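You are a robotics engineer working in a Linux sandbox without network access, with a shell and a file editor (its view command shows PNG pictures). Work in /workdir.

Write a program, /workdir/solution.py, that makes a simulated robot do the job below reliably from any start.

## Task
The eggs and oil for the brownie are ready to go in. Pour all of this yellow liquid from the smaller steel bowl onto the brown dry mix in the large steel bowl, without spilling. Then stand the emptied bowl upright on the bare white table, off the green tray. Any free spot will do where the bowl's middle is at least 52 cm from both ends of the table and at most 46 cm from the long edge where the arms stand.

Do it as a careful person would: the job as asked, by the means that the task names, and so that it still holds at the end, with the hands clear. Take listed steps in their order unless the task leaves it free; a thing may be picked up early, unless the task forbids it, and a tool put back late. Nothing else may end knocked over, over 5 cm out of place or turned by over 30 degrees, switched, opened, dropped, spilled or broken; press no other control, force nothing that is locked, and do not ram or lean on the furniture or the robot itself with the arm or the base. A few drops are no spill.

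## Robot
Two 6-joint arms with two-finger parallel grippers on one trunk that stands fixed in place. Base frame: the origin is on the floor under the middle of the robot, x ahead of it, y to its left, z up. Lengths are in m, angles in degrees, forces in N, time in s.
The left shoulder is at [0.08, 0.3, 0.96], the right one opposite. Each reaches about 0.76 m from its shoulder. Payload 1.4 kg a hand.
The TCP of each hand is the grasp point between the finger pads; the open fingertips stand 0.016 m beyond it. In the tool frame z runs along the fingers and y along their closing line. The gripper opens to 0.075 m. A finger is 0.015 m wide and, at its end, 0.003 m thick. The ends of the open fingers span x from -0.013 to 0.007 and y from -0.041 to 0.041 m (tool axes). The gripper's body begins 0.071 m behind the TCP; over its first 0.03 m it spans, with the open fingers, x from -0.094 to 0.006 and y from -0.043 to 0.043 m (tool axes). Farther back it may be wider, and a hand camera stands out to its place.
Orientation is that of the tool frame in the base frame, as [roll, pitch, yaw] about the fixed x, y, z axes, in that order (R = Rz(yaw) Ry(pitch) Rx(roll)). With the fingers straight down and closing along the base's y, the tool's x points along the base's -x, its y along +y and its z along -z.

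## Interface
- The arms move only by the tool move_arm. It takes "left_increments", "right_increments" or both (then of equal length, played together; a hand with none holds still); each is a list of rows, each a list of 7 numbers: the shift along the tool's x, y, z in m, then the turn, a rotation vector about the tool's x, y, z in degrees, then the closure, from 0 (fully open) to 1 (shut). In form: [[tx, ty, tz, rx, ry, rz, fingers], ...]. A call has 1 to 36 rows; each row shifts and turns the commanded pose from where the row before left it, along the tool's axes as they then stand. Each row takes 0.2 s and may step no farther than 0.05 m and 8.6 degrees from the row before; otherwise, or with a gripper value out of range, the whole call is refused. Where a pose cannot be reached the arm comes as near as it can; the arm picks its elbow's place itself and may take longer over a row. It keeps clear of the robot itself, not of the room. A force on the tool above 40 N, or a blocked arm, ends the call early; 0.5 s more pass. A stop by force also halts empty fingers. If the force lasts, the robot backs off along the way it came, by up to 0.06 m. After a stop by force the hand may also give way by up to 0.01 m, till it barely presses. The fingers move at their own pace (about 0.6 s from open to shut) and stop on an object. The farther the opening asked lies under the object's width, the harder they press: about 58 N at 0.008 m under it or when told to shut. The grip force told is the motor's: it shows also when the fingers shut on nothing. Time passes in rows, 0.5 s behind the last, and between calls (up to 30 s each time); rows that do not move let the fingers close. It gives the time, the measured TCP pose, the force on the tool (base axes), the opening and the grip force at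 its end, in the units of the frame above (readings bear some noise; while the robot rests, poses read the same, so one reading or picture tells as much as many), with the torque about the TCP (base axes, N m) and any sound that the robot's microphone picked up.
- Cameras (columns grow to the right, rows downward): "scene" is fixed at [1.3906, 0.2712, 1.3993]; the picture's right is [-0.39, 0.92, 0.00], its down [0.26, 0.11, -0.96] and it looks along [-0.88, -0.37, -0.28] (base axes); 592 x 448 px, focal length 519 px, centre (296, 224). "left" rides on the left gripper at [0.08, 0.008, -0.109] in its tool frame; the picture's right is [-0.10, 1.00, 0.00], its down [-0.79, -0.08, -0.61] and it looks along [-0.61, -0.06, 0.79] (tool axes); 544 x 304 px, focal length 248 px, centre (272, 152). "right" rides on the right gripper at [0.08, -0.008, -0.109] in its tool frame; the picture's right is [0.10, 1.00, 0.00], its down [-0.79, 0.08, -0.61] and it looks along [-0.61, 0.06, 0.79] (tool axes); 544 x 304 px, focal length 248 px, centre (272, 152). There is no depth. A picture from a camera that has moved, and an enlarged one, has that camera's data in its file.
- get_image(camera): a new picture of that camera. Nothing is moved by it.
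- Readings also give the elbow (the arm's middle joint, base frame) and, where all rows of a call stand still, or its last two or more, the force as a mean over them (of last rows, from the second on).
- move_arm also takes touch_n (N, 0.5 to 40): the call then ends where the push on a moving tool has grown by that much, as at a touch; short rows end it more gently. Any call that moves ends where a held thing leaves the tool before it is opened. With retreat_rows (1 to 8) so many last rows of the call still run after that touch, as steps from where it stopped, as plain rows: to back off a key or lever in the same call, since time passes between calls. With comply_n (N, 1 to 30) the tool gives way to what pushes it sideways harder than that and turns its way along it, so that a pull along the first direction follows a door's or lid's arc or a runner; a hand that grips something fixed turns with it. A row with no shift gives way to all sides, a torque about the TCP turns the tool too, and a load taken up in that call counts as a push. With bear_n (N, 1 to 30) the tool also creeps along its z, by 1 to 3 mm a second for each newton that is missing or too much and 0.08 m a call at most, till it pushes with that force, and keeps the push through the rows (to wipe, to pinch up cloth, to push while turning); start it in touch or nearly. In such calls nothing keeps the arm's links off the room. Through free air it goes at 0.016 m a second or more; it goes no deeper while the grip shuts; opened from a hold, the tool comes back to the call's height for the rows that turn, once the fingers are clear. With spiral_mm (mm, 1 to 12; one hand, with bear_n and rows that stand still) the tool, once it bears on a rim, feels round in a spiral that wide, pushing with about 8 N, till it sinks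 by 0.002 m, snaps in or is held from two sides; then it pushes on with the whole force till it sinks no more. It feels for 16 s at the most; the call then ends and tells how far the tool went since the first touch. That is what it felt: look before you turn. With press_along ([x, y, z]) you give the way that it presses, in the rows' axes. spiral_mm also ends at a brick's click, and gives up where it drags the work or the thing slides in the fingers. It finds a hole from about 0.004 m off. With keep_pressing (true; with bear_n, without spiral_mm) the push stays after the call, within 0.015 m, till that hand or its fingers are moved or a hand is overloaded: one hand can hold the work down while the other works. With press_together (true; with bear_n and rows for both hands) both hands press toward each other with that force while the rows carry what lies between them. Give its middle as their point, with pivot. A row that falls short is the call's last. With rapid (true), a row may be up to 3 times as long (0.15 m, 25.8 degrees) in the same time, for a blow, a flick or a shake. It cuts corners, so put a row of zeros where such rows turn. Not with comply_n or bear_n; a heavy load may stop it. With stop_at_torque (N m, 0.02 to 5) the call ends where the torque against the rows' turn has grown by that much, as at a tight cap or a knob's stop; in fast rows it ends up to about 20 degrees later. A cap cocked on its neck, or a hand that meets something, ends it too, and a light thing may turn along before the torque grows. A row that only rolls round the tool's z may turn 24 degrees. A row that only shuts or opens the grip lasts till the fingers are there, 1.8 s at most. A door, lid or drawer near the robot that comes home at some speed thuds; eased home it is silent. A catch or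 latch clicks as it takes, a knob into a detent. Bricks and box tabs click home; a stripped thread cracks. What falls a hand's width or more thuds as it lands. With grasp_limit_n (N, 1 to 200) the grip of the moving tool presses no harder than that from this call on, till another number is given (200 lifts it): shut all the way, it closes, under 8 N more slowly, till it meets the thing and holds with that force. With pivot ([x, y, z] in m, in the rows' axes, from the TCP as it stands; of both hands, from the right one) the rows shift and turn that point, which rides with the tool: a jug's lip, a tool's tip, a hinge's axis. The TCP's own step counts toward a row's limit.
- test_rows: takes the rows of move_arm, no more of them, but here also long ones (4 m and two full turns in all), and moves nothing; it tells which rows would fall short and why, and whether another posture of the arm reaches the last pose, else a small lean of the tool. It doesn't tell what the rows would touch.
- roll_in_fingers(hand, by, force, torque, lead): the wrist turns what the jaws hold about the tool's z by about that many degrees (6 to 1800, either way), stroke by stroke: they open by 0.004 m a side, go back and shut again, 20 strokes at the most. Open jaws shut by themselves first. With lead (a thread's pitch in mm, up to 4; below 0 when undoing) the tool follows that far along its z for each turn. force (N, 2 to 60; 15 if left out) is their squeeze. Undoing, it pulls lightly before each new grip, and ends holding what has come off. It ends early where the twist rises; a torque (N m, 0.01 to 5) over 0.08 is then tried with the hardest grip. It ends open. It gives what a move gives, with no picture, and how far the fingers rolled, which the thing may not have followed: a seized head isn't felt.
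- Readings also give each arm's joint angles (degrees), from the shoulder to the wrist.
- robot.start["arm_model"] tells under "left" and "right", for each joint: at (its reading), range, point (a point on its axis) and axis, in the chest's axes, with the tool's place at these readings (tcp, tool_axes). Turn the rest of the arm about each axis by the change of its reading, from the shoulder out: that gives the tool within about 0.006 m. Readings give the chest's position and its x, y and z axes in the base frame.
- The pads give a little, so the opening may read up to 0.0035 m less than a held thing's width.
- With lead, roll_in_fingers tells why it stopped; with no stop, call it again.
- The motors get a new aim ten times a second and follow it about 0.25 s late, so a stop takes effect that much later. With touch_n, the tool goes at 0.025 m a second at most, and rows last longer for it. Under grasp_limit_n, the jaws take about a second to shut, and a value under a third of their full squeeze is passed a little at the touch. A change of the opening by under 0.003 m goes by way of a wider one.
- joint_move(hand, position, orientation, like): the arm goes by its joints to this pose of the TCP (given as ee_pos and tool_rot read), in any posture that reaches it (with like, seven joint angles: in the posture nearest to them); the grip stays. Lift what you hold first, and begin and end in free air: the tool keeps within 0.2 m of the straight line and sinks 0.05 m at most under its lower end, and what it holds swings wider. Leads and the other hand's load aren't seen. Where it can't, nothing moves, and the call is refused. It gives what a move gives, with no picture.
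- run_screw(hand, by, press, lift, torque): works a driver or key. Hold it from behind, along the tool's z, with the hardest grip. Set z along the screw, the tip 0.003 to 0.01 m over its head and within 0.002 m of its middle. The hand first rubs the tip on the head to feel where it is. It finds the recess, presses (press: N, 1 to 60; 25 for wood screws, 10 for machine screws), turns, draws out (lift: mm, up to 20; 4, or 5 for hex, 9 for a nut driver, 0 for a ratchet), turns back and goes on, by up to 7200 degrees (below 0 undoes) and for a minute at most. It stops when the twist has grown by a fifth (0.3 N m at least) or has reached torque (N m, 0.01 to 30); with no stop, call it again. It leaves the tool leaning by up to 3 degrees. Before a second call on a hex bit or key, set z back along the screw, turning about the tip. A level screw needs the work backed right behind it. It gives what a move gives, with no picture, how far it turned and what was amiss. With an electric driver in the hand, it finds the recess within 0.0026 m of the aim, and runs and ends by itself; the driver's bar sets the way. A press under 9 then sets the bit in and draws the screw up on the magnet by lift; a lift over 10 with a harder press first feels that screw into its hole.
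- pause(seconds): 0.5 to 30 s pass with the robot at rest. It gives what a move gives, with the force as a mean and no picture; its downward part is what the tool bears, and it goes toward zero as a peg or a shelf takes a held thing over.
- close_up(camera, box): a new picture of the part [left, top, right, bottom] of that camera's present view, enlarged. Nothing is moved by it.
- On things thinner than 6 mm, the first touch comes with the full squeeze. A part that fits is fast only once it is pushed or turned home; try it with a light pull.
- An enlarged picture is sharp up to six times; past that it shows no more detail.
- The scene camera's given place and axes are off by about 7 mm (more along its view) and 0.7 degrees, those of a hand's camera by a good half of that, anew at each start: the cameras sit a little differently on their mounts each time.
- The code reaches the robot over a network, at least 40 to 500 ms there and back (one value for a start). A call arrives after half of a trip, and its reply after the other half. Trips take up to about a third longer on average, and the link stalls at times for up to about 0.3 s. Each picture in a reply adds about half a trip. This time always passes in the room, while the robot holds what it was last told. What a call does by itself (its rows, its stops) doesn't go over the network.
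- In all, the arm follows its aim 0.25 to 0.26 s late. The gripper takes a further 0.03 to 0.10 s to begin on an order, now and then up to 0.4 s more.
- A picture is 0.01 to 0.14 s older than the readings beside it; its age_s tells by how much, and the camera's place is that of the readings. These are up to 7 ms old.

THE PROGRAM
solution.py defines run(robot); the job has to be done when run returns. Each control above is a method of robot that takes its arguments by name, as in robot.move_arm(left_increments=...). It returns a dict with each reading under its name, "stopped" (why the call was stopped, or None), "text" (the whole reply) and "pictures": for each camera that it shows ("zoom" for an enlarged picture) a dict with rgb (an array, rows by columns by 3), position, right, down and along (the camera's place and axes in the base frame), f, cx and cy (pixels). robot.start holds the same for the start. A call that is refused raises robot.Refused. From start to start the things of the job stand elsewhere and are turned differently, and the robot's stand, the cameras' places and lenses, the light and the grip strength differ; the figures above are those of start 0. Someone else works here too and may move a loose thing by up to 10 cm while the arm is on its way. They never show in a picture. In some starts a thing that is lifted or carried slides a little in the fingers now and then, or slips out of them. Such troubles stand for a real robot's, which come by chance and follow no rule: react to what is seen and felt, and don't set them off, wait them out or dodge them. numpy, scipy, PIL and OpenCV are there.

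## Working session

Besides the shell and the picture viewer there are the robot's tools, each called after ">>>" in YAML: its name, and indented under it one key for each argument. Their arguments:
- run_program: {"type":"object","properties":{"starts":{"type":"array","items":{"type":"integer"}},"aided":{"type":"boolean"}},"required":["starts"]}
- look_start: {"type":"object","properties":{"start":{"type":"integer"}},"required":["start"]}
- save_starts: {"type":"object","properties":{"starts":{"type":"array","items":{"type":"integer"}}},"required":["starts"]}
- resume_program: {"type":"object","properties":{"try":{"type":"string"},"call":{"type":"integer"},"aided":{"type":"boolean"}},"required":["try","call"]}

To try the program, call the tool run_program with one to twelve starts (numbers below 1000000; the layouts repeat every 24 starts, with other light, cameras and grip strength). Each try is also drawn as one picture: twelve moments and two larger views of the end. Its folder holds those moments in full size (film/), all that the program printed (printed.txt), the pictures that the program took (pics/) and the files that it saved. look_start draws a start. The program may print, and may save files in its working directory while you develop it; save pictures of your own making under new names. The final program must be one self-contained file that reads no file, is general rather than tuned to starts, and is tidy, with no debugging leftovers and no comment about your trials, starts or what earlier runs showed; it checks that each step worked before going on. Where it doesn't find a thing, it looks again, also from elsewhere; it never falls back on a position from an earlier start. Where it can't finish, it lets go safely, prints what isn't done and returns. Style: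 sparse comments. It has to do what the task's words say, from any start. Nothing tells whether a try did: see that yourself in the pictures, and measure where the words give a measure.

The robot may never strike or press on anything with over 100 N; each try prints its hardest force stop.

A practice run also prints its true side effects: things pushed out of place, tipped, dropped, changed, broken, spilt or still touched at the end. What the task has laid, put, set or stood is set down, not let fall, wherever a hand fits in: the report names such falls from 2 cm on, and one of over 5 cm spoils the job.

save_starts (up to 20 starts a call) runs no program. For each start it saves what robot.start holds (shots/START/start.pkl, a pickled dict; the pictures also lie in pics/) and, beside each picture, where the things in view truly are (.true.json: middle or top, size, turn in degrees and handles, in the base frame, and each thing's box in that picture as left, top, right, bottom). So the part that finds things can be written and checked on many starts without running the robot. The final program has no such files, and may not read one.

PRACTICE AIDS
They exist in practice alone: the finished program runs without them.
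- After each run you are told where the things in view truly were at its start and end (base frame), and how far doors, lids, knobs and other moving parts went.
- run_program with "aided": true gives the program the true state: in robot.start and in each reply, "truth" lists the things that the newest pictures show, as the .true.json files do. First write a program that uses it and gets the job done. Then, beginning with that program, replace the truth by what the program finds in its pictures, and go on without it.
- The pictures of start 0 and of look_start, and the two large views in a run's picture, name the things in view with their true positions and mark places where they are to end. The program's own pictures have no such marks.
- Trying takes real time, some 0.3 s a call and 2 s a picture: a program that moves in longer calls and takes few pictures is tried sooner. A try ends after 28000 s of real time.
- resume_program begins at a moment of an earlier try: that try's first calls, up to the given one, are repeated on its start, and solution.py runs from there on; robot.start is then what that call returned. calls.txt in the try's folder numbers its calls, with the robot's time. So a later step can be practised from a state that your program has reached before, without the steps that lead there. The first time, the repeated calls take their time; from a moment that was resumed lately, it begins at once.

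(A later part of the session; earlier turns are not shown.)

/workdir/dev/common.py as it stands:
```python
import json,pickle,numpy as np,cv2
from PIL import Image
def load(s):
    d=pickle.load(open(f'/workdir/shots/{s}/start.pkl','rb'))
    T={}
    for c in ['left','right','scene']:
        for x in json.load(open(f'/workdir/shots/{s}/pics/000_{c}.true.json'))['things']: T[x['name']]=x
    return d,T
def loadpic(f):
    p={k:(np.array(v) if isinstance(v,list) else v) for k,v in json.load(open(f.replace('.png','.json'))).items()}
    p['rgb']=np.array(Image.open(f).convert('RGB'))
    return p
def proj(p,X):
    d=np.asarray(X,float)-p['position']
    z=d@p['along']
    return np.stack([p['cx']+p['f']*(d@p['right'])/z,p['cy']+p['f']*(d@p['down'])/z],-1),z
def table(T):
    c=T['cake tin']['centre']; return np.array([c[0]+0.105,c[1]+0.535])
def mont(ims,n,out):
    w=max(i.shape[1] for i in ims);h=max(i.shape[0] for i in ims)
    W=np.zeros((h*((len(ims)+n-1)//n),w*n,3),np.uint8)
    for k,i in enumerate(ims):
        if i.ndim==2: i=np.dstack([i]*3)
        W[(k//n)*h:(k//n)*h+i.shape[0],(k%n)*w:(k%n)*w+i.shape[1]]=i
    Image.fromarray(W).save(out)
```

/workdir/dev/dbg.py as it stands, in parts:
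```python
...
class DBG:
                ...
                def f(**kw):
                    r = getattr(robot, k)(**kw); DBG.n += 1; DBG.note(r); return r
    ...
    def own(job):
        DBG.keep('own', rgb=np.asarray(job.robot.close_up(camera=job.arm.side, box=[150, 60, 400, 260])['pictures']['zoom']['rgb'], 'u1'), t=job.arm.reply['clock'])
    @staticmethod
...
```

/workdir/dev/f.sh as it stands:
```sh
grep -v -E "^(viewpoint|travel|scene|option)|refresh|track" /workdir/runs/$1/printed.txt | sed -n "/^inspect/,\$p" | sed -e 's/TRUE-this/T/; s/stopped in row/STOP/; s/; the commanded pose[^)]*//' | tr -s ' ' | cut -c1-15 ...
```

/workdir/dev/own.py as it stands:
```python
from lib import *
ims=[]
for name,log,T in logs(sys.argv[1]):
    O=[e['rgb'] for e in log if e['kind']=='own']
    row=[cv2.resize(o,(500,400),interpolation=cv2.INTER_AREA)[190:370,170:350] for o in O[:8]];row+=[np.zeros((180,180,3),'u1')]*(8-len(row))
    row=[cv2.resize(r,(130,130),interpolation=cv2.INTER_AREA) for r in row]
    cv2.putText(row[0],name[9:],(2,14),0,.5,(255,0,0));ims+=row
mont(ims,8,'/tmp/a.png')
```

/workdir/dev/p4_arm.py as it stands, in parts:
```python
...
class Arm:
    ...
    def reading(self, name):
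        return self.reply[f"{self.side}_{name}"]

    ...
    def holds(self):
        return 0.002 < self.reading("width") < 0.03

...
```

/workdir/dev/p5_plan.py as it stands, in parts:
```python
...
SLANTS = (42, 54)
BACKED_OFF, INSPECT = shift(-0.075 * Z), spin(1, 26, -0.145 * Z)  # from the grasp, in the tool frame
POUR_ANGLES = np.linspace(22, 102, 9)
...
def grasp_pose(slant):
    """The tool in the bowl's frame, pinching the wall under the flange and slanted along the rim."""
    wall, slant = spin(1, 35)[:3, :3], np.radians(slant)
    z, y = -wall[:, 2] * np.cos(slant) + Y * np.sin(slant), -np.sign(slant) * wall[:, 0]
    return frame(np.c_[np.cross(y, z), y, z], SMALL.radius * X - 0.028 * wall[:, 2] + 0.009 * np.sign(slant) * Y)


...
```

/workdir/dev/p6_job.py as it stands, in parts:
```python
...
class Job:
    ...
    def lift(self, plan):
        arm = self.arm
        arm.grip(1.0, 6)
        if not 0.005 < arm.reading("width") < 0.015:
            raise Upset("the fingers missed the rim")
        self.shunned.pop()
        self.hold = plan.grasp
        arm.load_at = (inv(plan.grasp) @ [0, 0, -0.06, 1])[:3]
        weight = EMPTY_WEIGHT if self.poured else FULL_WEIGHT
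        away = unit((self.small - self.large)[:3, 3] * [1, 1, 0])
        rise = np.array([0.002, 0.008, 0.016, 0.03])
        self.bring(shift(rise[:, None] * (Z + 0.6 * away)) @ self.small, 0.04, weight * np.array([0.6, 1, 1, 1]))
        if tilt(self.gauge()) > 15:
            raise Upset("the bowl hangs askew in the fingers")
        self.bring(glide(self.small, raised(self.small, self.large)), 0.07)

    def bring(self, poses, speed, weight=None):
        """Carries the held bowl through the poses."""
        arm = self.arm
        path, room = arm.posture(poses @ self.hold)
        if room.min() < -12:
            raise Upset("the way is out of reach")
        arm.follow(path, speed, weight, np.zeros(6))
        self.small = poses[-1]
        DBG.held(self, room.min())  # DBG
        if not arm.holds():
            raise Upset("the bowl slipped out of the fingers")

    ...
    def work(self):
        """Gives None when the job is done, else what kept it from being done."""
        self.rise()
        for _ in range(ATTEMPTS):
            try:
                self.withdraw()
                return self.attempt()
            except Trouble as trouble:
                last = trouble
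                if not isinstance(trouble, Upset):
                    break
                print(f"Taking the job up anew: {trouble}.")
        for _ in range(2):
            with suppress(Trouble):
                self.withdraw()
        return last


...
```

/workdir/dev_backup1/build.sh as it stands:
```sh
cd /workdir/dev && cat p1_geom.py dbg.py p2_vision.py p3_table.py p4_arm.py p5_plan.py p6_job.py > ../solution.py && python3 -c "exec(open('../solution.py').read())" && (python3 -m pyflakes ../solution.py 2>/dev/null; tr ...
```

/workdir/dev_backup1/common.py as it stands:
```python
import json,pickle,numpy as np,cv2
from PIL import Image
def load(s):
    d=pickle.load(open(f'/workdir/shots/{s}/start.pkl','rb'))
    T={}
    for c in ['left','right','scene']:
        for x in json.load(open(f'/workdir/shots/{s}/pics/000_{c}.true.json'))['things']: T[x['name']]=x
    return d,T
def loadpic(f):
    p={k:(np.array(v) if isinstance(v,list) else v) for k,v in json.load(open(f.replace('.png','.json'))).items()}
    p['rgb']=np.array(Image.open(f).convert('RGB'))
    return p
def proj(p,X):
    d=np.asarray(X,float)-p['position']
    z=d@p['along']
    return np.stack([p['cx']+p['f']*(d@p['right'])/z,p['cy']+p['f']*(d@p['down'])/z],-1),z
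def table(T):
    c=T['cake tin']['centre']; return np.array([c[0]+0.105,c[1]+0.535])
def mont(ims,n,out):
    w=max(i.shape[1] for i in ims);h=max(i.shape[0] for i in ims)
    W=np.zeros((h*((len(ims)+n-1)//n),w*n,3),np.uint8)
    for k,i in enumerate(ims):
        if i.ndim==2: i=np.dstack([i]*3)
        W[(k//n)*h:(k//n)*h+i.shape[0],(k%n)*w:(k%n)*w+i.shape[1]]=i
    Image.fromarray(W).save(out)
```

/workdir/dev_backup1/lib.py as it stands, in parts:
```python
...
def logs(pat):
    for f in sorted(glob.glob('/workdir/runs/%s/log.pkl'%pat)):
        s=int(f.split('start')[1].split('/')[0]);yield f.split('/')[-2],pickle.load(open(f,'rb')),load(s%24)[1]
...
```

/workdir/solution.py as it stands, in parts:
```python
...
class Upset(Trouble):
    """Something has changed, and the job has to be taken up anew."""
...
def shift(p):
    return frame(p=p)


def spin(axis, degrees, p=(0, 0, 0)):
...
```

View /tmp/a.png

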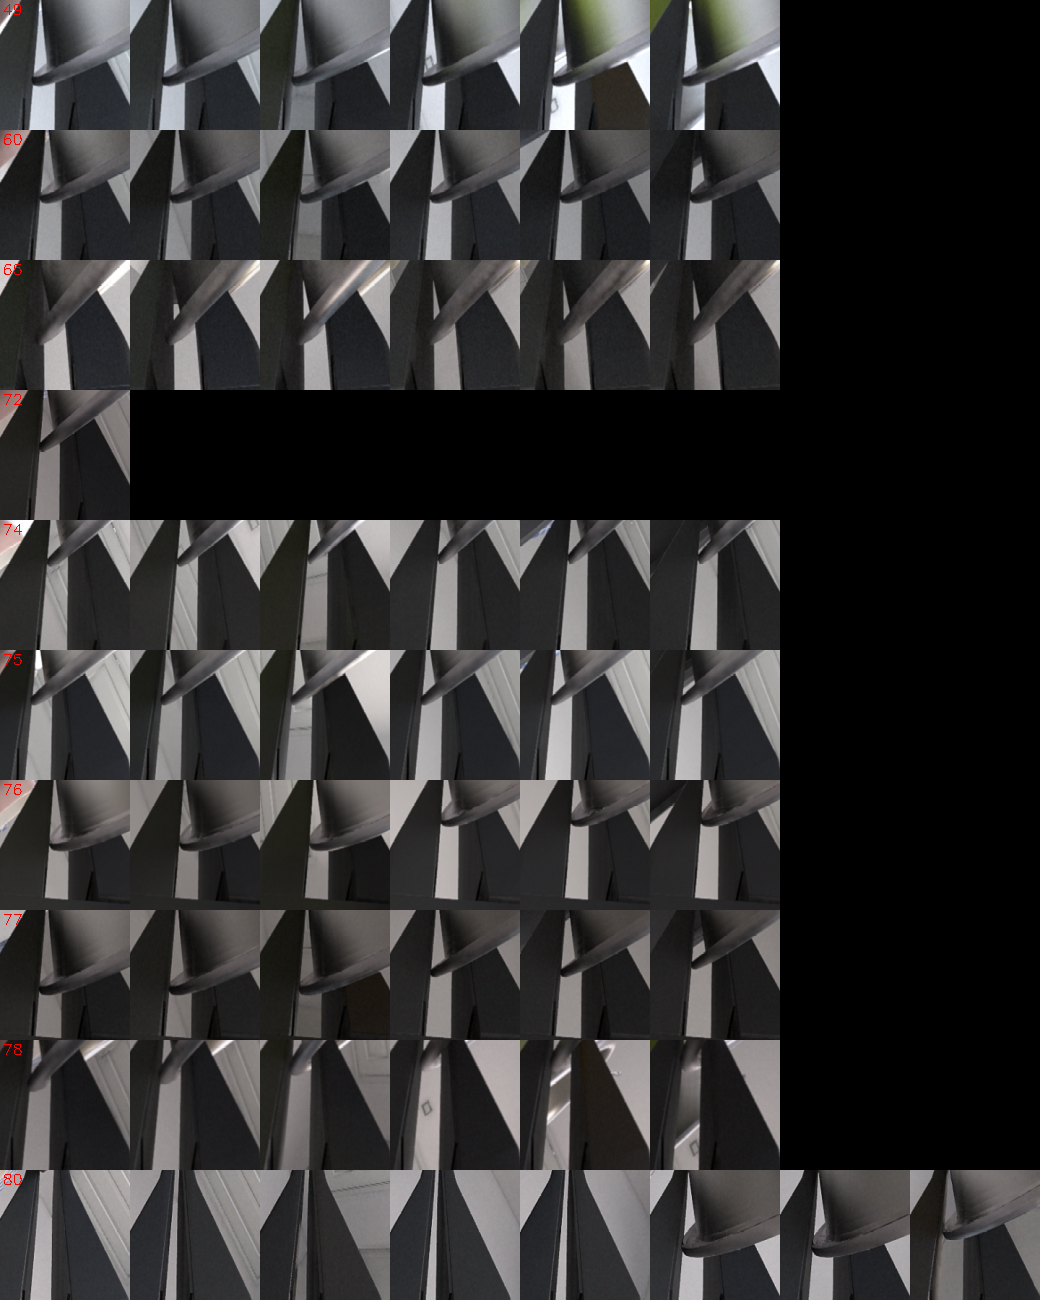

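```bash
cd /workdir && ls runs/015_start72/film; for s in 76 77 78; do bash dev/f.sh 015_start$s | grep -E "hold \[" | cut -c7-50 | paste -s;  bash dev/f.sh 015_start$s | grep -E "ld [1-9]" | sed -E 's/.* t ([0-9.]+) .*ld [0-9.]+\/([0-9]+) w ([0-9.]+) ([0-9]+).*/\1:\2,\3,\4/' | paste -s; done; for s in 49 65 78; do bash dev/f.sh 015_start$s | grep -B2 -A1 FAULT | grep -v -E "FAULT|hold" | cut -c1-110; done; cd dev; python3 -c "
from common import *
import glob
ims=[]
for s in (72,80):
    im=np.array(Image.open('../runs/015_start%d/film.png'%s).convert('RGB'));ims.append(im[600:])
mont(ims,1,'/tmp/a.png')"
```

```text
00_0s.png
01_6s.png
02_21s.png
03_32s.png
04_49s.png
05_64s.png
06_69s.png
07_80s.png
08_95s.png
09_108s.png
10_120s.png
11_132s.png
[ 0.097 0.01 -0.022] [-0.61 0.509 -0.607] ye	[ 0.093 0.009 -0.021] [-0.621 0.508 -0.597] 	[ 0.092 0.009 -0.023] [-0.625 0.515 -0.587] 	[ 0.098 0.01 -0.012] [-0.636 0.548 -0.543] y	[ 0.099 0.01 -0.011] [-0.634 0.556 -0.538] y	[ 0.1 0.01 -0.012] [-0.635 0.546 -0.546] yel
67.2:49,0.0107,56	69.6:60,0.0107,56	73.0:56,0.0107,56	75.5:54,0.0107,57	79.6:59,0.0107,56	82.5:57,0.0107,56	86.3:61,0.0107,56	88.9:58,0.0107,56	91.6:51,0.0104,56	94.3:46,0.0107,56	97.2:45,0.0107,56	99.2:45,0.0107,56	103.2:46,0.0107,56	105.2:23,0.0107,56
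[ 0.09 0.009 -0.022] [-0.592 0.501 -0.631] y	[ 0.09 0.009 -0.023] [-0.595 0.502 -0.628] y	[ 0.091 0.009 -0.016] [-0.571 0.489 -0.659] 	[ 0.091 0.009 -0.016] [-0.571 0.489 -0.659] 	[ 0.096 0.01 -0.018] [-0.607 0.495 -0.622] y	[ 0.1 0.01 -0.017] [-0.599 0.493 -0.631] yel
72.0:51,0.0104,56	74.6:61,0.0104,56	77.6:58,0.0104,56	79.8:53,0.0104,56	83.3:56,0.0104,56	85.9:57,0.0104,56	89.3:58,0.0104,56	92.1:54,0.0104,55	94.9:52,0.0104,56	97.7:44,0.0103,56	100.0:48,0.0103,56	102.0:49,0.0103,56	105.5:51,0.0101,56	107.6:23,0.0101,56
[ 0.086 0.009 -0.013] [-0.571 0.521 -0.634] 	[ 0.087 0.009 -0.011] [-0.568 0.543 -0.618] 	[ 0.09 0.009 -0.01 ] [-0.576 0.563 -0.593] y	[ 0.095 0.01 -0. ] [-0.45 0.651 -0.611] yell	[ 0.089 0.009 -0. ] [-0.531 0.588 -0.61 ] ye	[ 0.094 0.01 -0.014] [-0.485 0.635 -0.601] y
71.5:44,0.0101,58	74.1:57,0.0101,58	77.6:52,0.0101,58	79.9:49,0.0101,59	84.2:56,0.0101,58	86.9:54,0.0101,58	91.0:57,0.0099,58	93.8:56,0.0099,58	96.5:58,0.0099,58	99.2:61,0.0099,58	102.7:73,0.0099,58	105.6:115,0.0099,58	106.5:83,0.0099,58	110.0:67,0.0099,58	112.1:70,0.0099,58	114.8:35,0.0099,58
 53 r 7 t 111.7 (376) e [-13. -18. -47.] lag [-0.1 -2.4 -1. -7.1 -0.4 2. ] ld 5.7/117 w 0.0103 57 STOP 7 (righ
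 54 r 0 t 112.9 (402) e [ 2. 5. -13.] lag [-0. -1.5 -0.3 0.9 -0.1 0. ] ld 5.7/76 w 0.0101 57 ['stops so far: 1
 55 r 7 t 115.7 (427) e [-12. -17. -36.] lag [-0.2 -1.7 -1. -5.5 -0. 1.7] ld 5.7/109 w 0.0103 58 STOP 7 (right
 56 r 0 t 116.8 (447) e [ 0. 1. -15.] lag [-0.1 -1.3 -0.6 0.5 0. -0.3] ld 5.7/81 w 0.0101 57 ['stops so far: 2
 33 l 11 t 80.0 (204) e [-2. 4. -6.] lag [-0.2 -0.2 -0.1 -1.2 0.2 0.3] ld 3.9/56 w 0.0105 60 
 34 l 11 t 83.5 (231) e [-16. 12. -28.] lag [ 0. -0.5 -1.1 -5.1 0. 1.8] ld 5.7/106 w 0.0105 60 STOP 11 (left h
 35 l 0 t 84.7 (282) e [ -1. 2. -10.] lag [-0.1 -0.5 -0.7 0. -0.2 0.1] ld 5.7/82 w 0.0105 60 ['stops so far: 1
 53 r 8 t 102.7 (322) e [-2. 0. -7.] lag [-0.2 -0.7 0.2 -0.9 0. -0.2] ld 5.7/73 w 0.0099 58 
 54 r 8 t 105.6 (336) e [-15. -20. -40.] lag [-0.2 -1.5 -1.2 -6.6 0.2 1.9] ld 5.7/115 w 0.0099 58 STOP 8 (righ
 55 r 0 t 106.5 (363) e [ -1. -1. -15.] lag [-0.1 -1.1 -0.6 -0.4 0.1 0.3] ld 5.7/83 w 0.0099 58 ['stops so far
```

View /tmp/a.png

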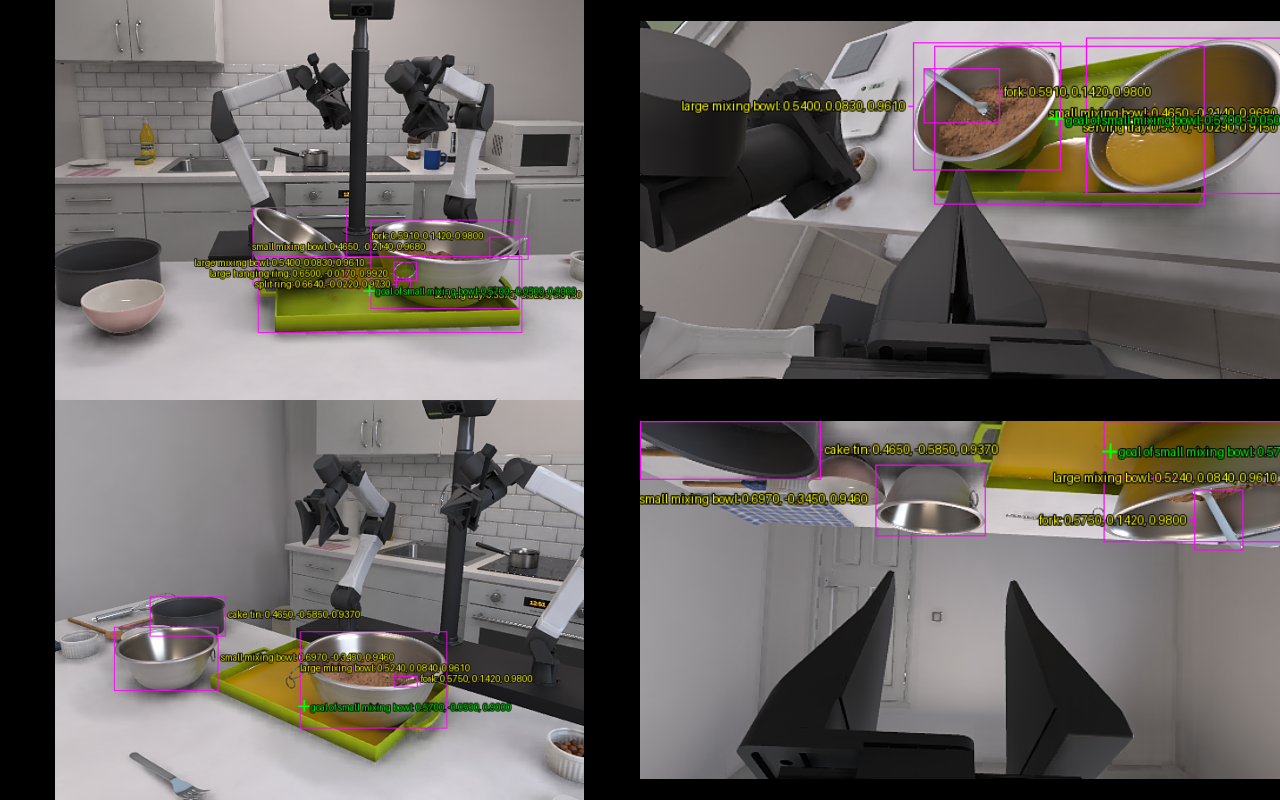

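```bash
cd /workdir/dev && python3 - <<'EOF'
s=open('p5_plan.py').read()
s=s.replace("shift(-0.075 * Z), spin(1, 26, -0.145 * Z)","shift(-0.092 * Z), spin(1, 26, -0.162 * Z)")
s=s.replace('''    wall, slant = spin(1, 35)[:3, :3], np.radians(slant)
''','''    wall, slant = spin(1, 30)[:3, :3], np.radians(slant)
    depth = 0.071 * np.cos(slant) - 0.011
''')
s=s.replace("SMALL.radius * X - 0.028 * wall[:, 2] + 0.009 * np.sign(slant) * Y)","SMALL.radius * X + depth * (0.36 * np.tan(slant) * Y - wall[:, 2]))")
open('p5_plan.py','w').write(s)
s=open('p6_job.py').read()
s=s.replace('''                print(f"Taking the job up anew: {trouble}.")
''','''                print(f"Taking the job up anew: {trouble}.")
                if DBG.dry and self.hold is not None: return trouble  # DBG
''')
open('p6_job.py','w').write(s)
s=open('p4_arm.py').read()
s=s.replace('return 0.002 < self.reading("width") < 0.03','return 0.001 < self.reading("width") < 0.03')
open('p4_arm.py','w').write(s)
s=open('p6_job.py').read()
s=s.replace('''        if not arm.holds():
            raise Upset("the bowl slipped out of the fingers")''','''        if arm.reading("width") < 0.009:
            raise Upset("the bowl slipped in the fingers")''')
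s=s.replace('0.005 < arm.reading("width") < 0.015','0.009 < arm.reading("width") < 0.018')
open('p6_job.py','w').write(s)
s=open('dbg.py').read().replace("box=[150, 60, 400, 260]","box=[170, 100, 370, 300]");open('dbg.py','w').write(s)
s=open('own.py').read().replace("cv2.resize(o,(500,400),interpolation=cv2.INTER_AREA)[190:370,170:350]","o");open('own.py','w').write(s)
EOF
bash build.sh; printf '\nDBG.dry = True\nSLANTS = (42,)\n' >> ../solution.py
```

```text
(no output)
```

>>> run_program:
  starts: [60,72,76,77,78,80]
  aided: true

```text
start 60: the program ran to its end; ended at 154 s after 72 calls; force stops 0; side effects: none; picture: runs/016_start60/film.png
truly, at the start (base frame, m): small mixing bowl middle [0.508, -0.211, 0.95], turned 90.0 degrees; large mixing bowl middle [0.548, 0.034, 0.961], turned 90.0 degrees; white table top [0.62, -0.1, 0.9], turned 90.0 degrees; hazelnut dish middle [0.52, 0.395, 0.923], turned 90.0 degrees; cocoa tin middle [0.44, 0.5, 0.963], turned 75.0 degrees; serving tray middle [0.545, -0.078, 0.915], turned 90.0 degrees; fork middle [0.6, 0.093, 0.98], turned -111.0 degrees; cake tin middle [0.515, -0.635, 0.937], turned 90.0 degrees; large hanging ring middle [0.658, -0.067, 0.992], turned to 33.2 degrees (shut 8.0, open 100.0); split ring middle [0.672, -0.071, 0.973], turned to 0.0 degrees (shut -70.0, open 70.0)
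truly, at the end (base frame, m): small mixing bowl middle [0.452, -0.422, 0.946], turned 68.0 degrees; large mixing bowl middle [0.548, 0.034, 0.961], turned 90.0 degrees; white table top [0.62, -0.1, 0.9], turned 90.0 degrees; small hanging ring middle [0.401, -0.336, 0.961], turned to 90.1 degrees (shut 8.0, open 100.0)
truly, parts that move: large hanging ring turns from 8 (shut) to 100 (open) degrees: 33.2 at the start, 33.2 to 33.4 on the way, 33.4 at the end; split ring turns from -70 (shut) to 70 (open) degrees: 0 at the start, 0 to 0 on the way, 0 at the end; small hanging ring turns from 8 (shut) to 100 (open) degrees: 90 at the start, 90 to 90.7 on the way, 90.1 at the end

start 72: the program ran to its end; ended at 107 s after 67 calls; force stops 0; side effects: none; picture: runs/016_start72/film.png
truly, at the start (base frame, m): small mixing bowl middle [0.5, -0.161, 0.95], turned 90.0 degrees; large mixing bowl middle [0.54, 0.084, 0.961], turned 90.0 degrees; white table top [0.57, -0.05, 0.9], turned 90.0 degrees; hazelnut dish middle [0.47, 0.445, 0.923], turned 90.0 degrees; cocoa tin middle [0.39, 0.55, 0.963], turned 75.0 degrees; cake tin middle [0.465, -0.585, 0.937], turned 90.0 degrees; fork middle [0.592, 0.143, 0.98], turned -111.0 degrees; silicone spatula middle [0.465, -0.745, 0.906], turned -178.0 degrees; small hanging ring middle [0.421, -0.099, 0.965], turned to 90.0 degrees (shut 8.0, open 100.0); serving tray middle [0.537, -0.028, 0.915], turned 90.0 degrees; cereal bowl middle [0.648, -0.497, 0.931], turned 90.0 degrees; spoon middle [0.515, 0.65, 0.909], turned 98.0 degrees
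truly, at the end (base frame, m): small mixing bowl middle [0.407, -0.356, 0.946], turned 95.0 degrees; large mixing bowl middle [0.54, 0.084, 0.961], turned 90.0 degrees; white table top [0.57, -0.05, 0.9], turned 90.0 degrees; small hanging ring middle [0.323, -0.301, 0.961], turned to 89.9 degrees (shut 8.0, open 100.0); fork middle [0.592, 0.143, 0.98], turned -111.0 degrees
truly, parts that move: small hanging ring turns from 8 (shut) to 100 (open) degrees: 90 at the start, 89.9 to 90.3 on the way, 89.9 at the end; large hanging ring turns from 8 (shut) to 100 (open) degrees: 33.2 at the start, 33.2 to 33.3 on the way, 33.3 at the end; split ring turns from -70 (shut) to 70 (open) degrees: 0 at the start, 0 to 0 on the way, 0 at the end

start 76: the program ran to its end; ended at 117 s after 68 calls; force stops 0; side effects: none; picture: runs/016_start76/film.png
truly, at the start (base frame, m): small mixing bowl middle [0.487, -0.161, 0.95], turned 90.0 degrees; large mixing bowl middle [0.527, 0.084, 0.961], turned 90.0 degrees; white table top [0.57, -0.05, 0.9], turned 90.0 degrees; hazelnut dish middle [0.47, 0.445, 0.923], turned 90.0 degrees; cocoa tin middle [0.39, 0.55, 0.963], turned 75.0 degrees; cake tin middle [0.465, -0.585, 0.937], turned 90.0 degrees; fork middle [0.579, 0.143, 0.98], turned -111.0 degrees; silicone spatula middle [0.465, -0.745, 0.906], turned -178.0 degrees; small hanging ring middle [0.408, -0.099, 0.965], turned to 90.0 degrees (shut 8.0, open 100.0); serving tray middle [0.524, -0.028, 0.915], turned 90.0 degrees; cereal bowl middle [0.648, -0.497, 0.931], turned 90.0 degrees
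truly, at the end (base frame, m): small mixing bowl middle [0.446, -0.364, 0.946], turned 83.0 degrees; large mixing bowl middle [0.527, 0.084, 0.961], turned 90.0 degrees; white table top [0.57, -0.05, 0.9], turned 90.0 degrees; small hanging ring middle [0.376, -0.293, 0.961], turned to 91.1 degrees (shut 8.0, open 100.0); fork middle [0.579, 0.143, 0.98], turned -111.0 degrees; cake tin middle [0.465, -0.585, 0.937], turned 90.0 degrees
truly, parts that move: small hanging ring turns from 8 (shut) to 100 (open) degrees: 90 at the start, 90 to 91.6 on the way, 91.1 at the end; large hanging ring turns from 8 (shut) to 100 (open) degrees: 33.2 at the start, 33.2 to 33.5 on the way, 33.5 at the end; split ring turns from -70 (shut) to 70 (open) degrees: 0 at the start, 0 to 0 on the way, 0 at the end

start 77: the program ran to its end; ended at 42 s after 21 calls; force stops 0; side effects: none; picture: runs/016_start77/film.png
truly, at the start (base frame, m): small mixing bowl middle [0.532, -0.158, 0.95], turned 90.0 degrees; large mixing bowl middle [0.572, 0.087, 0.961], turned 90.0 degrees; lid middle [0.39, 0.45, 1.02], turned 75.0 degrees; cocoa tin middle [0.39, 0.45, 0.963], turned 75.0 degrees; hazelnut dish middle [0.47, 0.345, 0.923], turned 90.0 degrees; sugar jar middle [0.4, 0.57, 0.982], turned 90.0 degrees; cake tin middle [0.465, -0.685, 0.937], turned 90.0 degrees; fork middle [0.624, 0.146, 0.98], turned -111.0 degrees; kitchen scale middle [0.685, 0.425, 0.909], turned 90.0 degrees; small hanging ring middle [0.453, -0.096, 0.965], turned to 90.0 degrees (shut 8.0, open 100.0); serving tray middle [0.569, -0.025, 0.915], turned 90.0 degrees; cereal bowl middle [0.648, -0.597, 0.931], turned 90.0 degrees
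truly, at the end (base frame, m): small mixing bowl middle [0.532, -0.158, 0.95], turned 90.0 degrees; large mixing bowl middle [0.572, 0.087, 0.961], turned 90.0 degrees; lid middle [0.4, 0.57, 1.067], turned 90.0 degrees; lid middle [0.39, 0.7, 1.167], turned 110.0 degrees; lid middle [0.39, 0.45, 1.02], turned 75.0 degrees; sugar jar middle [0.4, 0.57, 0.982], turned 90.0 degrees; vegetable oil bottle middle [0.39, 0.7, 1.036], turned 110.0 degrees; cake tin middle [0.465, -0.685, 0.937], turned 90.0 degrees; spoon middle [0.515, 0.55, 0.909], turned 98.0 degrees; hazelnut dish middle [0.47, 0.345, 0.923], turned 90.0 degrees
truly, parts that move: small hanging ring turns from 8 (shut) to 100 (open) degrees: 90 at the start, 90 to 90 on the way, 90 at the end; large hanging ring turns from 8 (shut) to 100 (open) degrees: 33.2 at the start, 33.2 to 33.2 on the way, 33.2 at the end

start 78: the program ran to its end; ended at 127 s after 69 calls; force stops 0; side effects: none; picture: runs/016_start78/film.png
truly, at the start (base frame, m): small mixing bowl middle [0.532, -0.26, 0.95], turned 90.0 degrees; large mixing bowl middle [0.572, -0.015, 0.961], turned 90.0 degrees; hazelnut dish middle [0.47, 0.445, 0.923], turned 90.0 degrees; lid middle [0.39, 0.55, 1.02], turned 75.0 degrees; cocoa tin middle [0.39, 0.55, 0.963], turned 75.0 degrees; cake tin middle [0.465, -0.585, 0.937], turned 90.0 degrees; small hanging ring middle [0.453, -0.198, 0.965], turned to 90.0 degrees (shut 8.0, open 100.0); silicone spatula middle [0.465, -0.745, 0.906], turned -178.0 degrees; lid middle [0.4, 0.67, 1.067], turned 90.0 degrees; sugar jar middle [0.4, 0.67, 0.982], turned 90.0 degrees; fork middle [0.624, 0.044, 0.98], turned -111.0 degrees; cereal bowl middle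 [0.648, -0.497, 0.931], turned 90.0 degrees
truly, at the end (base frame, m): small mixing bowl middle [0.392, 0.191, 0.946], turned 121.0 degrees; large mixing bowl middle [0.572, -0.015, 0.961], turned 90.0 degrees; white table top [0.57, -0.05, 0.9], turned 90.0 degrees; cake tin middle [0.465, -0.585, 0.937], turned 90.0 degrees
truly, parts that move: small hanging ring turns from 8 (shut) to 100 (open) degrees: 90 at the start, 89.3 to 90.5 on the way, 90.3 at the end; large hanging ring turns from 8 (shut) to 100 (open) degrees: 33.2 at the start, 33.2 to 33.3 on the way, 33.3 at the end; split ring turns from -70 (shut) to 70 (open) degrees: 0 at the start, 0 to 0 on the way, 0 at the end

start 80: the program ran to its end; ended at 78 s after 38 calls; force stops 0; side effects: none; picture: runs/016_start80/film.png
truly, at the start (base frame, m): small mixing bowl middle [0.484, -0.161, 0.95], turned 90.0 degrees; large mixing bowl middle [0.524, 0.084, 0.961], turned 90.0 degrees; white table top [0.57, -0.05, 0.9], turned 90.0 degrees; hazelnut dish middle [0.47, 0.445, 0.923], turned 90.0 degrees; cocoa tin middle [0.39, 0.55, 0.963], turned 75.0 degrees; cake tin middle [0.465, -0.585, 0.937], turned 90.0 degrees; fork middle [0.576, 0.143, 0.98], turned -111.0 degrees; silicone spatula middle [0.465, -0.745, 0.906], turned -178.0 degrees; serving tray middle [0.521, -0.028, 0.915], turned 90.0 degrees; cereal bowl middle [0.648, -0.497, 0.931], turned 90.0 degrees; spoon middle [0.515, 0.65, 0.909], turned 98.0 degrees
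truly, at the end (base frame, m): small mixing bowl middle [0.466, -0.204, 0.965], turned 81.0 degrees; large mixing bowl middle [0.524, 0.083, 0.961], turned 90.0 degrees; white table top [0.57, -0.05, 0.9], turned 90.0 degrees; small hanging ring middle [0.395, -0.13, 0.95], turned to 84.0 degrees (shut 8.0, open 100.0); large hanging ring middle [0.634, -0.017, 0.992], turned to 33.5 degrees (shut 8.0, open 100.0); serving tray middle [0.521, -0.029, 0.915], turned 90.0 degrees; split ring middle [0.648, -0.022, 0.973], turned to 0.0 degrees (shut -70.0, open 70.0); cereal bowl middle [0.648, -0.497, 0.931], turned 90.0 degrees; fork middle [0.575, 0.142, 0.98], turned -111.0 degrees; cake tin middle [0.465, -0.585, 0.937], turned 90.0 degrees
truly, parts that move: large hanging ring turns from 8 (shut) to 100 (open) degrees: 33.2 at the start, 33.2 to 33.5 on the way, 33.5 at the end; split ring turns from -70 (shut) to 70 (open) degrees: 0 at the start, 0 to 0 on the way, 0 at the end; small hanging ring turns from 8 (shut) to 100 (open) degrees: 90 at the start, 84 to 92.1 on the way, 84 at the end
```

```bash
cd /workdir; cat > dev/g.sh <<'EOF'
for d in /workdir/runs/$1; do r=$(basename $d); echo "== $r" $(grep -E "anew|Not done|FAULT|Trace" $d/printed.txt | cut -c1-70 | head -3); bash /workdir/dev/f.sh $r | grep -E "hold \[" | sed -E 's/.*hold \[ *[-0-9.]+ +[-0-9.]+ +([-0-9.]+) *\].*/\1/' | paste -s -d' ';  bash /workdir/dev/f.sh $r | grep -E "ld [1-9]" | sed -E 's/.* t ([0-9]+).*ld [0-9.]+\/([0-9]+) w 0.0?([0-9]+) ([0-9]+).*/\2,\3/' | paste -s -d' '; done
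EOF
bash dev/g.sh '016*'; cd dev; python3 own.py '016*'
```

```text
== 016_start60
-0.032 -0.032 -0.029 -0.032 -0.031 -0.032
42,105 57,105 54,105 50,105 55,105 55,105 58,105 57,105 54,105 44,105 48,105 49,105 52,105 25,105
== 016_start72
-0.033 -0.033 -0.034 -0.033 -0.033 -0.036
43,104 58,104 53,104 52,104 55,104 53,104 58,104 57,104 48,104 36,104 33,104 35,104 33,104
== 016_start76
-0.03 -0.03 -0.031 -0.029 -0.03 -0.03
42,104 58,104 53,104 50,104 53,104 55,104 57,104 55,104 50,104 44,104 45,104 44,104 45,104 22,104
== 016_start77 Not done: the liquid isn't poured, because neither arm can reach throu


== 016_start78
-0.03 -0.03 -0.03 -0.02 -0.026 -0.039
40,099 55,099 51,101 48,101 53,101 48,101 49,099 47,099 48,099 53,099 66,099 68,099 61,099 63,099 32,099
== 016_start80 FAULT stopped in row 1 (right hand): the held thing left the tool; the Taking the job up anew: the bowl slipped in the fingers. Not done: the liquid isn't poured, because the bowl slipped in the fin
-0.02
45,103 46,107 11,0 81,0 1,0
```

View /tmp/a.png

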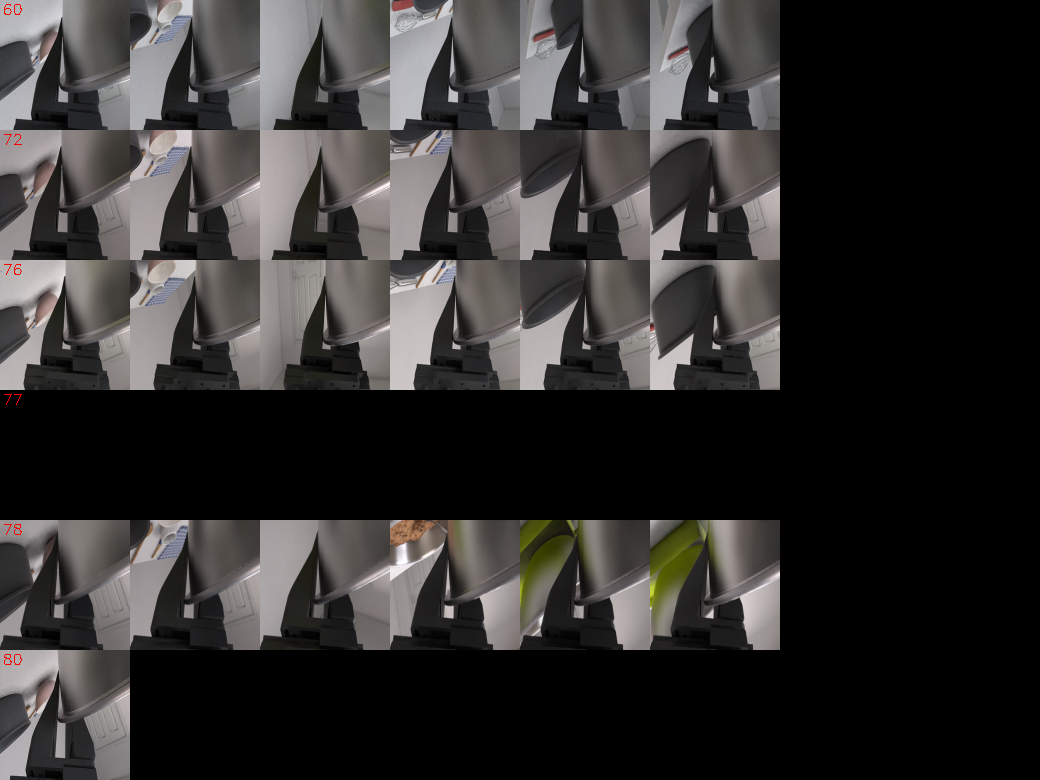

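```bash
cd /workdir && bash dev/f.sh 016_start80 | sed -n 1,18p; grep ^option runs/016_start77/printed.txt; cd dev; python3 - <<'EOF'
from lib import *
ims=[]
for pat in('015_start80','016_start80','016_start76'):
  for name,log,T in logs(pat):
    ims.append(cv2.resize([e['rgb'] for e in log if e['kind']=='own'][0],(400,400),interpolation=cv2.INTER_AREA))
    e=[e for e in log if e['kind']=='draw' and e['tag']=='gauge'][0];v=e['views'][1]['rgb'];ims.append(cv2.resize(v,None,fx=600/v.shape[1],fy=600/v.shape[1]))
    for e in [e for e in log if e['kind']=='move' and e['load']>0][:3]: print(name,e['n'],e['reply']['right_force'],e['reply']['right_moment'],e['reply']['right_finger_force'])
mont(ims,2,'/tmp/a.png')
EOF
```

```text
inspect [-0.004 0.003 -0.009] [-0.1 0.7 -0.5] 0.683 0.182
 23 r 12 t 56.6 (121) e [-0. -1. -0.] lag [ 0.2 -0.1 0.1 -0.2 -0.2 0. ] ld 0.0/0 w 0.0561 0 
 26 r 14 t 61.6 (133) e [0. 0. 2.] lag [-0.2 0.1 0.2 -0.1 0.5 -0.2] ld 0.0/1 w 0.0561 0 
 27 r 3 t 62.9 (136) e [1. 0. 2.] lag [-0.3 0.1 0.1 -0. 0.5 -0.2] ld 0.0/2 w 0.0561 0 
 !! moved 30 small mixing bowl [0.484, -0.161, 0.95] [0.487, -0.163, 0.952] 88.0 3
 30 r 6 t 66.7 (173) e [-2. -1. -2.] lag [-0.1 -0.1 0.1 -0.7 0.4 0.4] ld 0.0/2 w 0.0103 60 
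 31 r 9 t 69.3 (201) e [-1. 1. -4.] lag [-0.1 -0.4 -0.1 -0. -0.3 0.4] ld 4.2/45 w 0.0103 60 
 32 r 9 t 71.9 (240) e [4. 2. 9.] lag [ 0.1 0.5 0.5 0.7 -0.7 -0.3] ld 5.7/46 w 0.0107 60 
 held T [ 9. 7. -5.] tilt 6/0 room 52.0 46.0
 35 gauge S d [ 7. 4. -16.] 6.3 sc 0.75 [0.72 0.78] T [ 2. -2. -0.] tilt 6/6
 hold [ 0.09 0.015 -0.02 ] [-0.648 0.516 -0.56 ] yellow nan nan
 36 r 8 t 75.6 (288) e [18. 4. 44.] lag [ 0.2 1.5 1.4 6.6 -0.4 -2.2] ld 5.7/11 w 0.0 43 
 !! moved 37 small mixing bowl [0.469, -0.2, 0.969] [0.466, -0.204, 0.965] 81.0 23
 37 r 8 t 76.5 (296) e [ 18. 4. -28.] lag [ 0.1 4.6 -17.5 22.6 -0.2 -2.3] ld 5.7/81 w 0.0 42 STOP 1 (right hand): the held thing left the tool): the h
FAULT STOP 1 (right hand): the held thing left the tool
 38 r 0 t 77.7 (303) e [16. 6. 52.] lag [ 0.1 1.8 1.6 7.9 -0.9 -2.7] ld 5.7/1 w 0.0 42 
 held T [ -14. -26. -138.] tilt 23/0 room 55.0 47.0
Taking the job up anew: the bowl slipped in the fingers.
option right 42 [0.294   inf 0.105] -130.0 [ -90 -180 -230] [ 0.438 -0.412] -150.0 0.07
option left 42 [  inf 0.042   inf] 180.0 [-135   50   70] [ 0.438 -0.412] -180.0 0.07
015_start80 31 [-0.2, 1.7, -3.8] [-0.38, 0.26, -0.03] 60.3
015_start80 32 [-0.5, -0.9, -2.9] [-0.05, 0.05, 0.16] 59.9
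015_start80 36 [3.3, 0.7, -1.8] [-0.04, 0.09, 0.06] 60.7
016_start80 31 [2.4, 0.4, -2.9] [-0.45, 0.31, 0.09] 59.9
016_start80 32 [-0.7, 0.5, -3.2] [-0.31, 0.21, -0.03] 59.8
016_start80 36 [-0.5, -0.3, -2.3] [-0.13, 0.08, -0.02] 43.1
016_start76 31 [-0.5, 0.2, -4.6] [-0.33, 0.2, 0.1] 55.6
016_start76 32 [1.6, 0.5, -4.4] [-0.44, 0.33, 0.01] 55.8
016_start76 36 [0.5, 1.2, -5.3] [-0.4, 0.26, -0.02] 55.6
```

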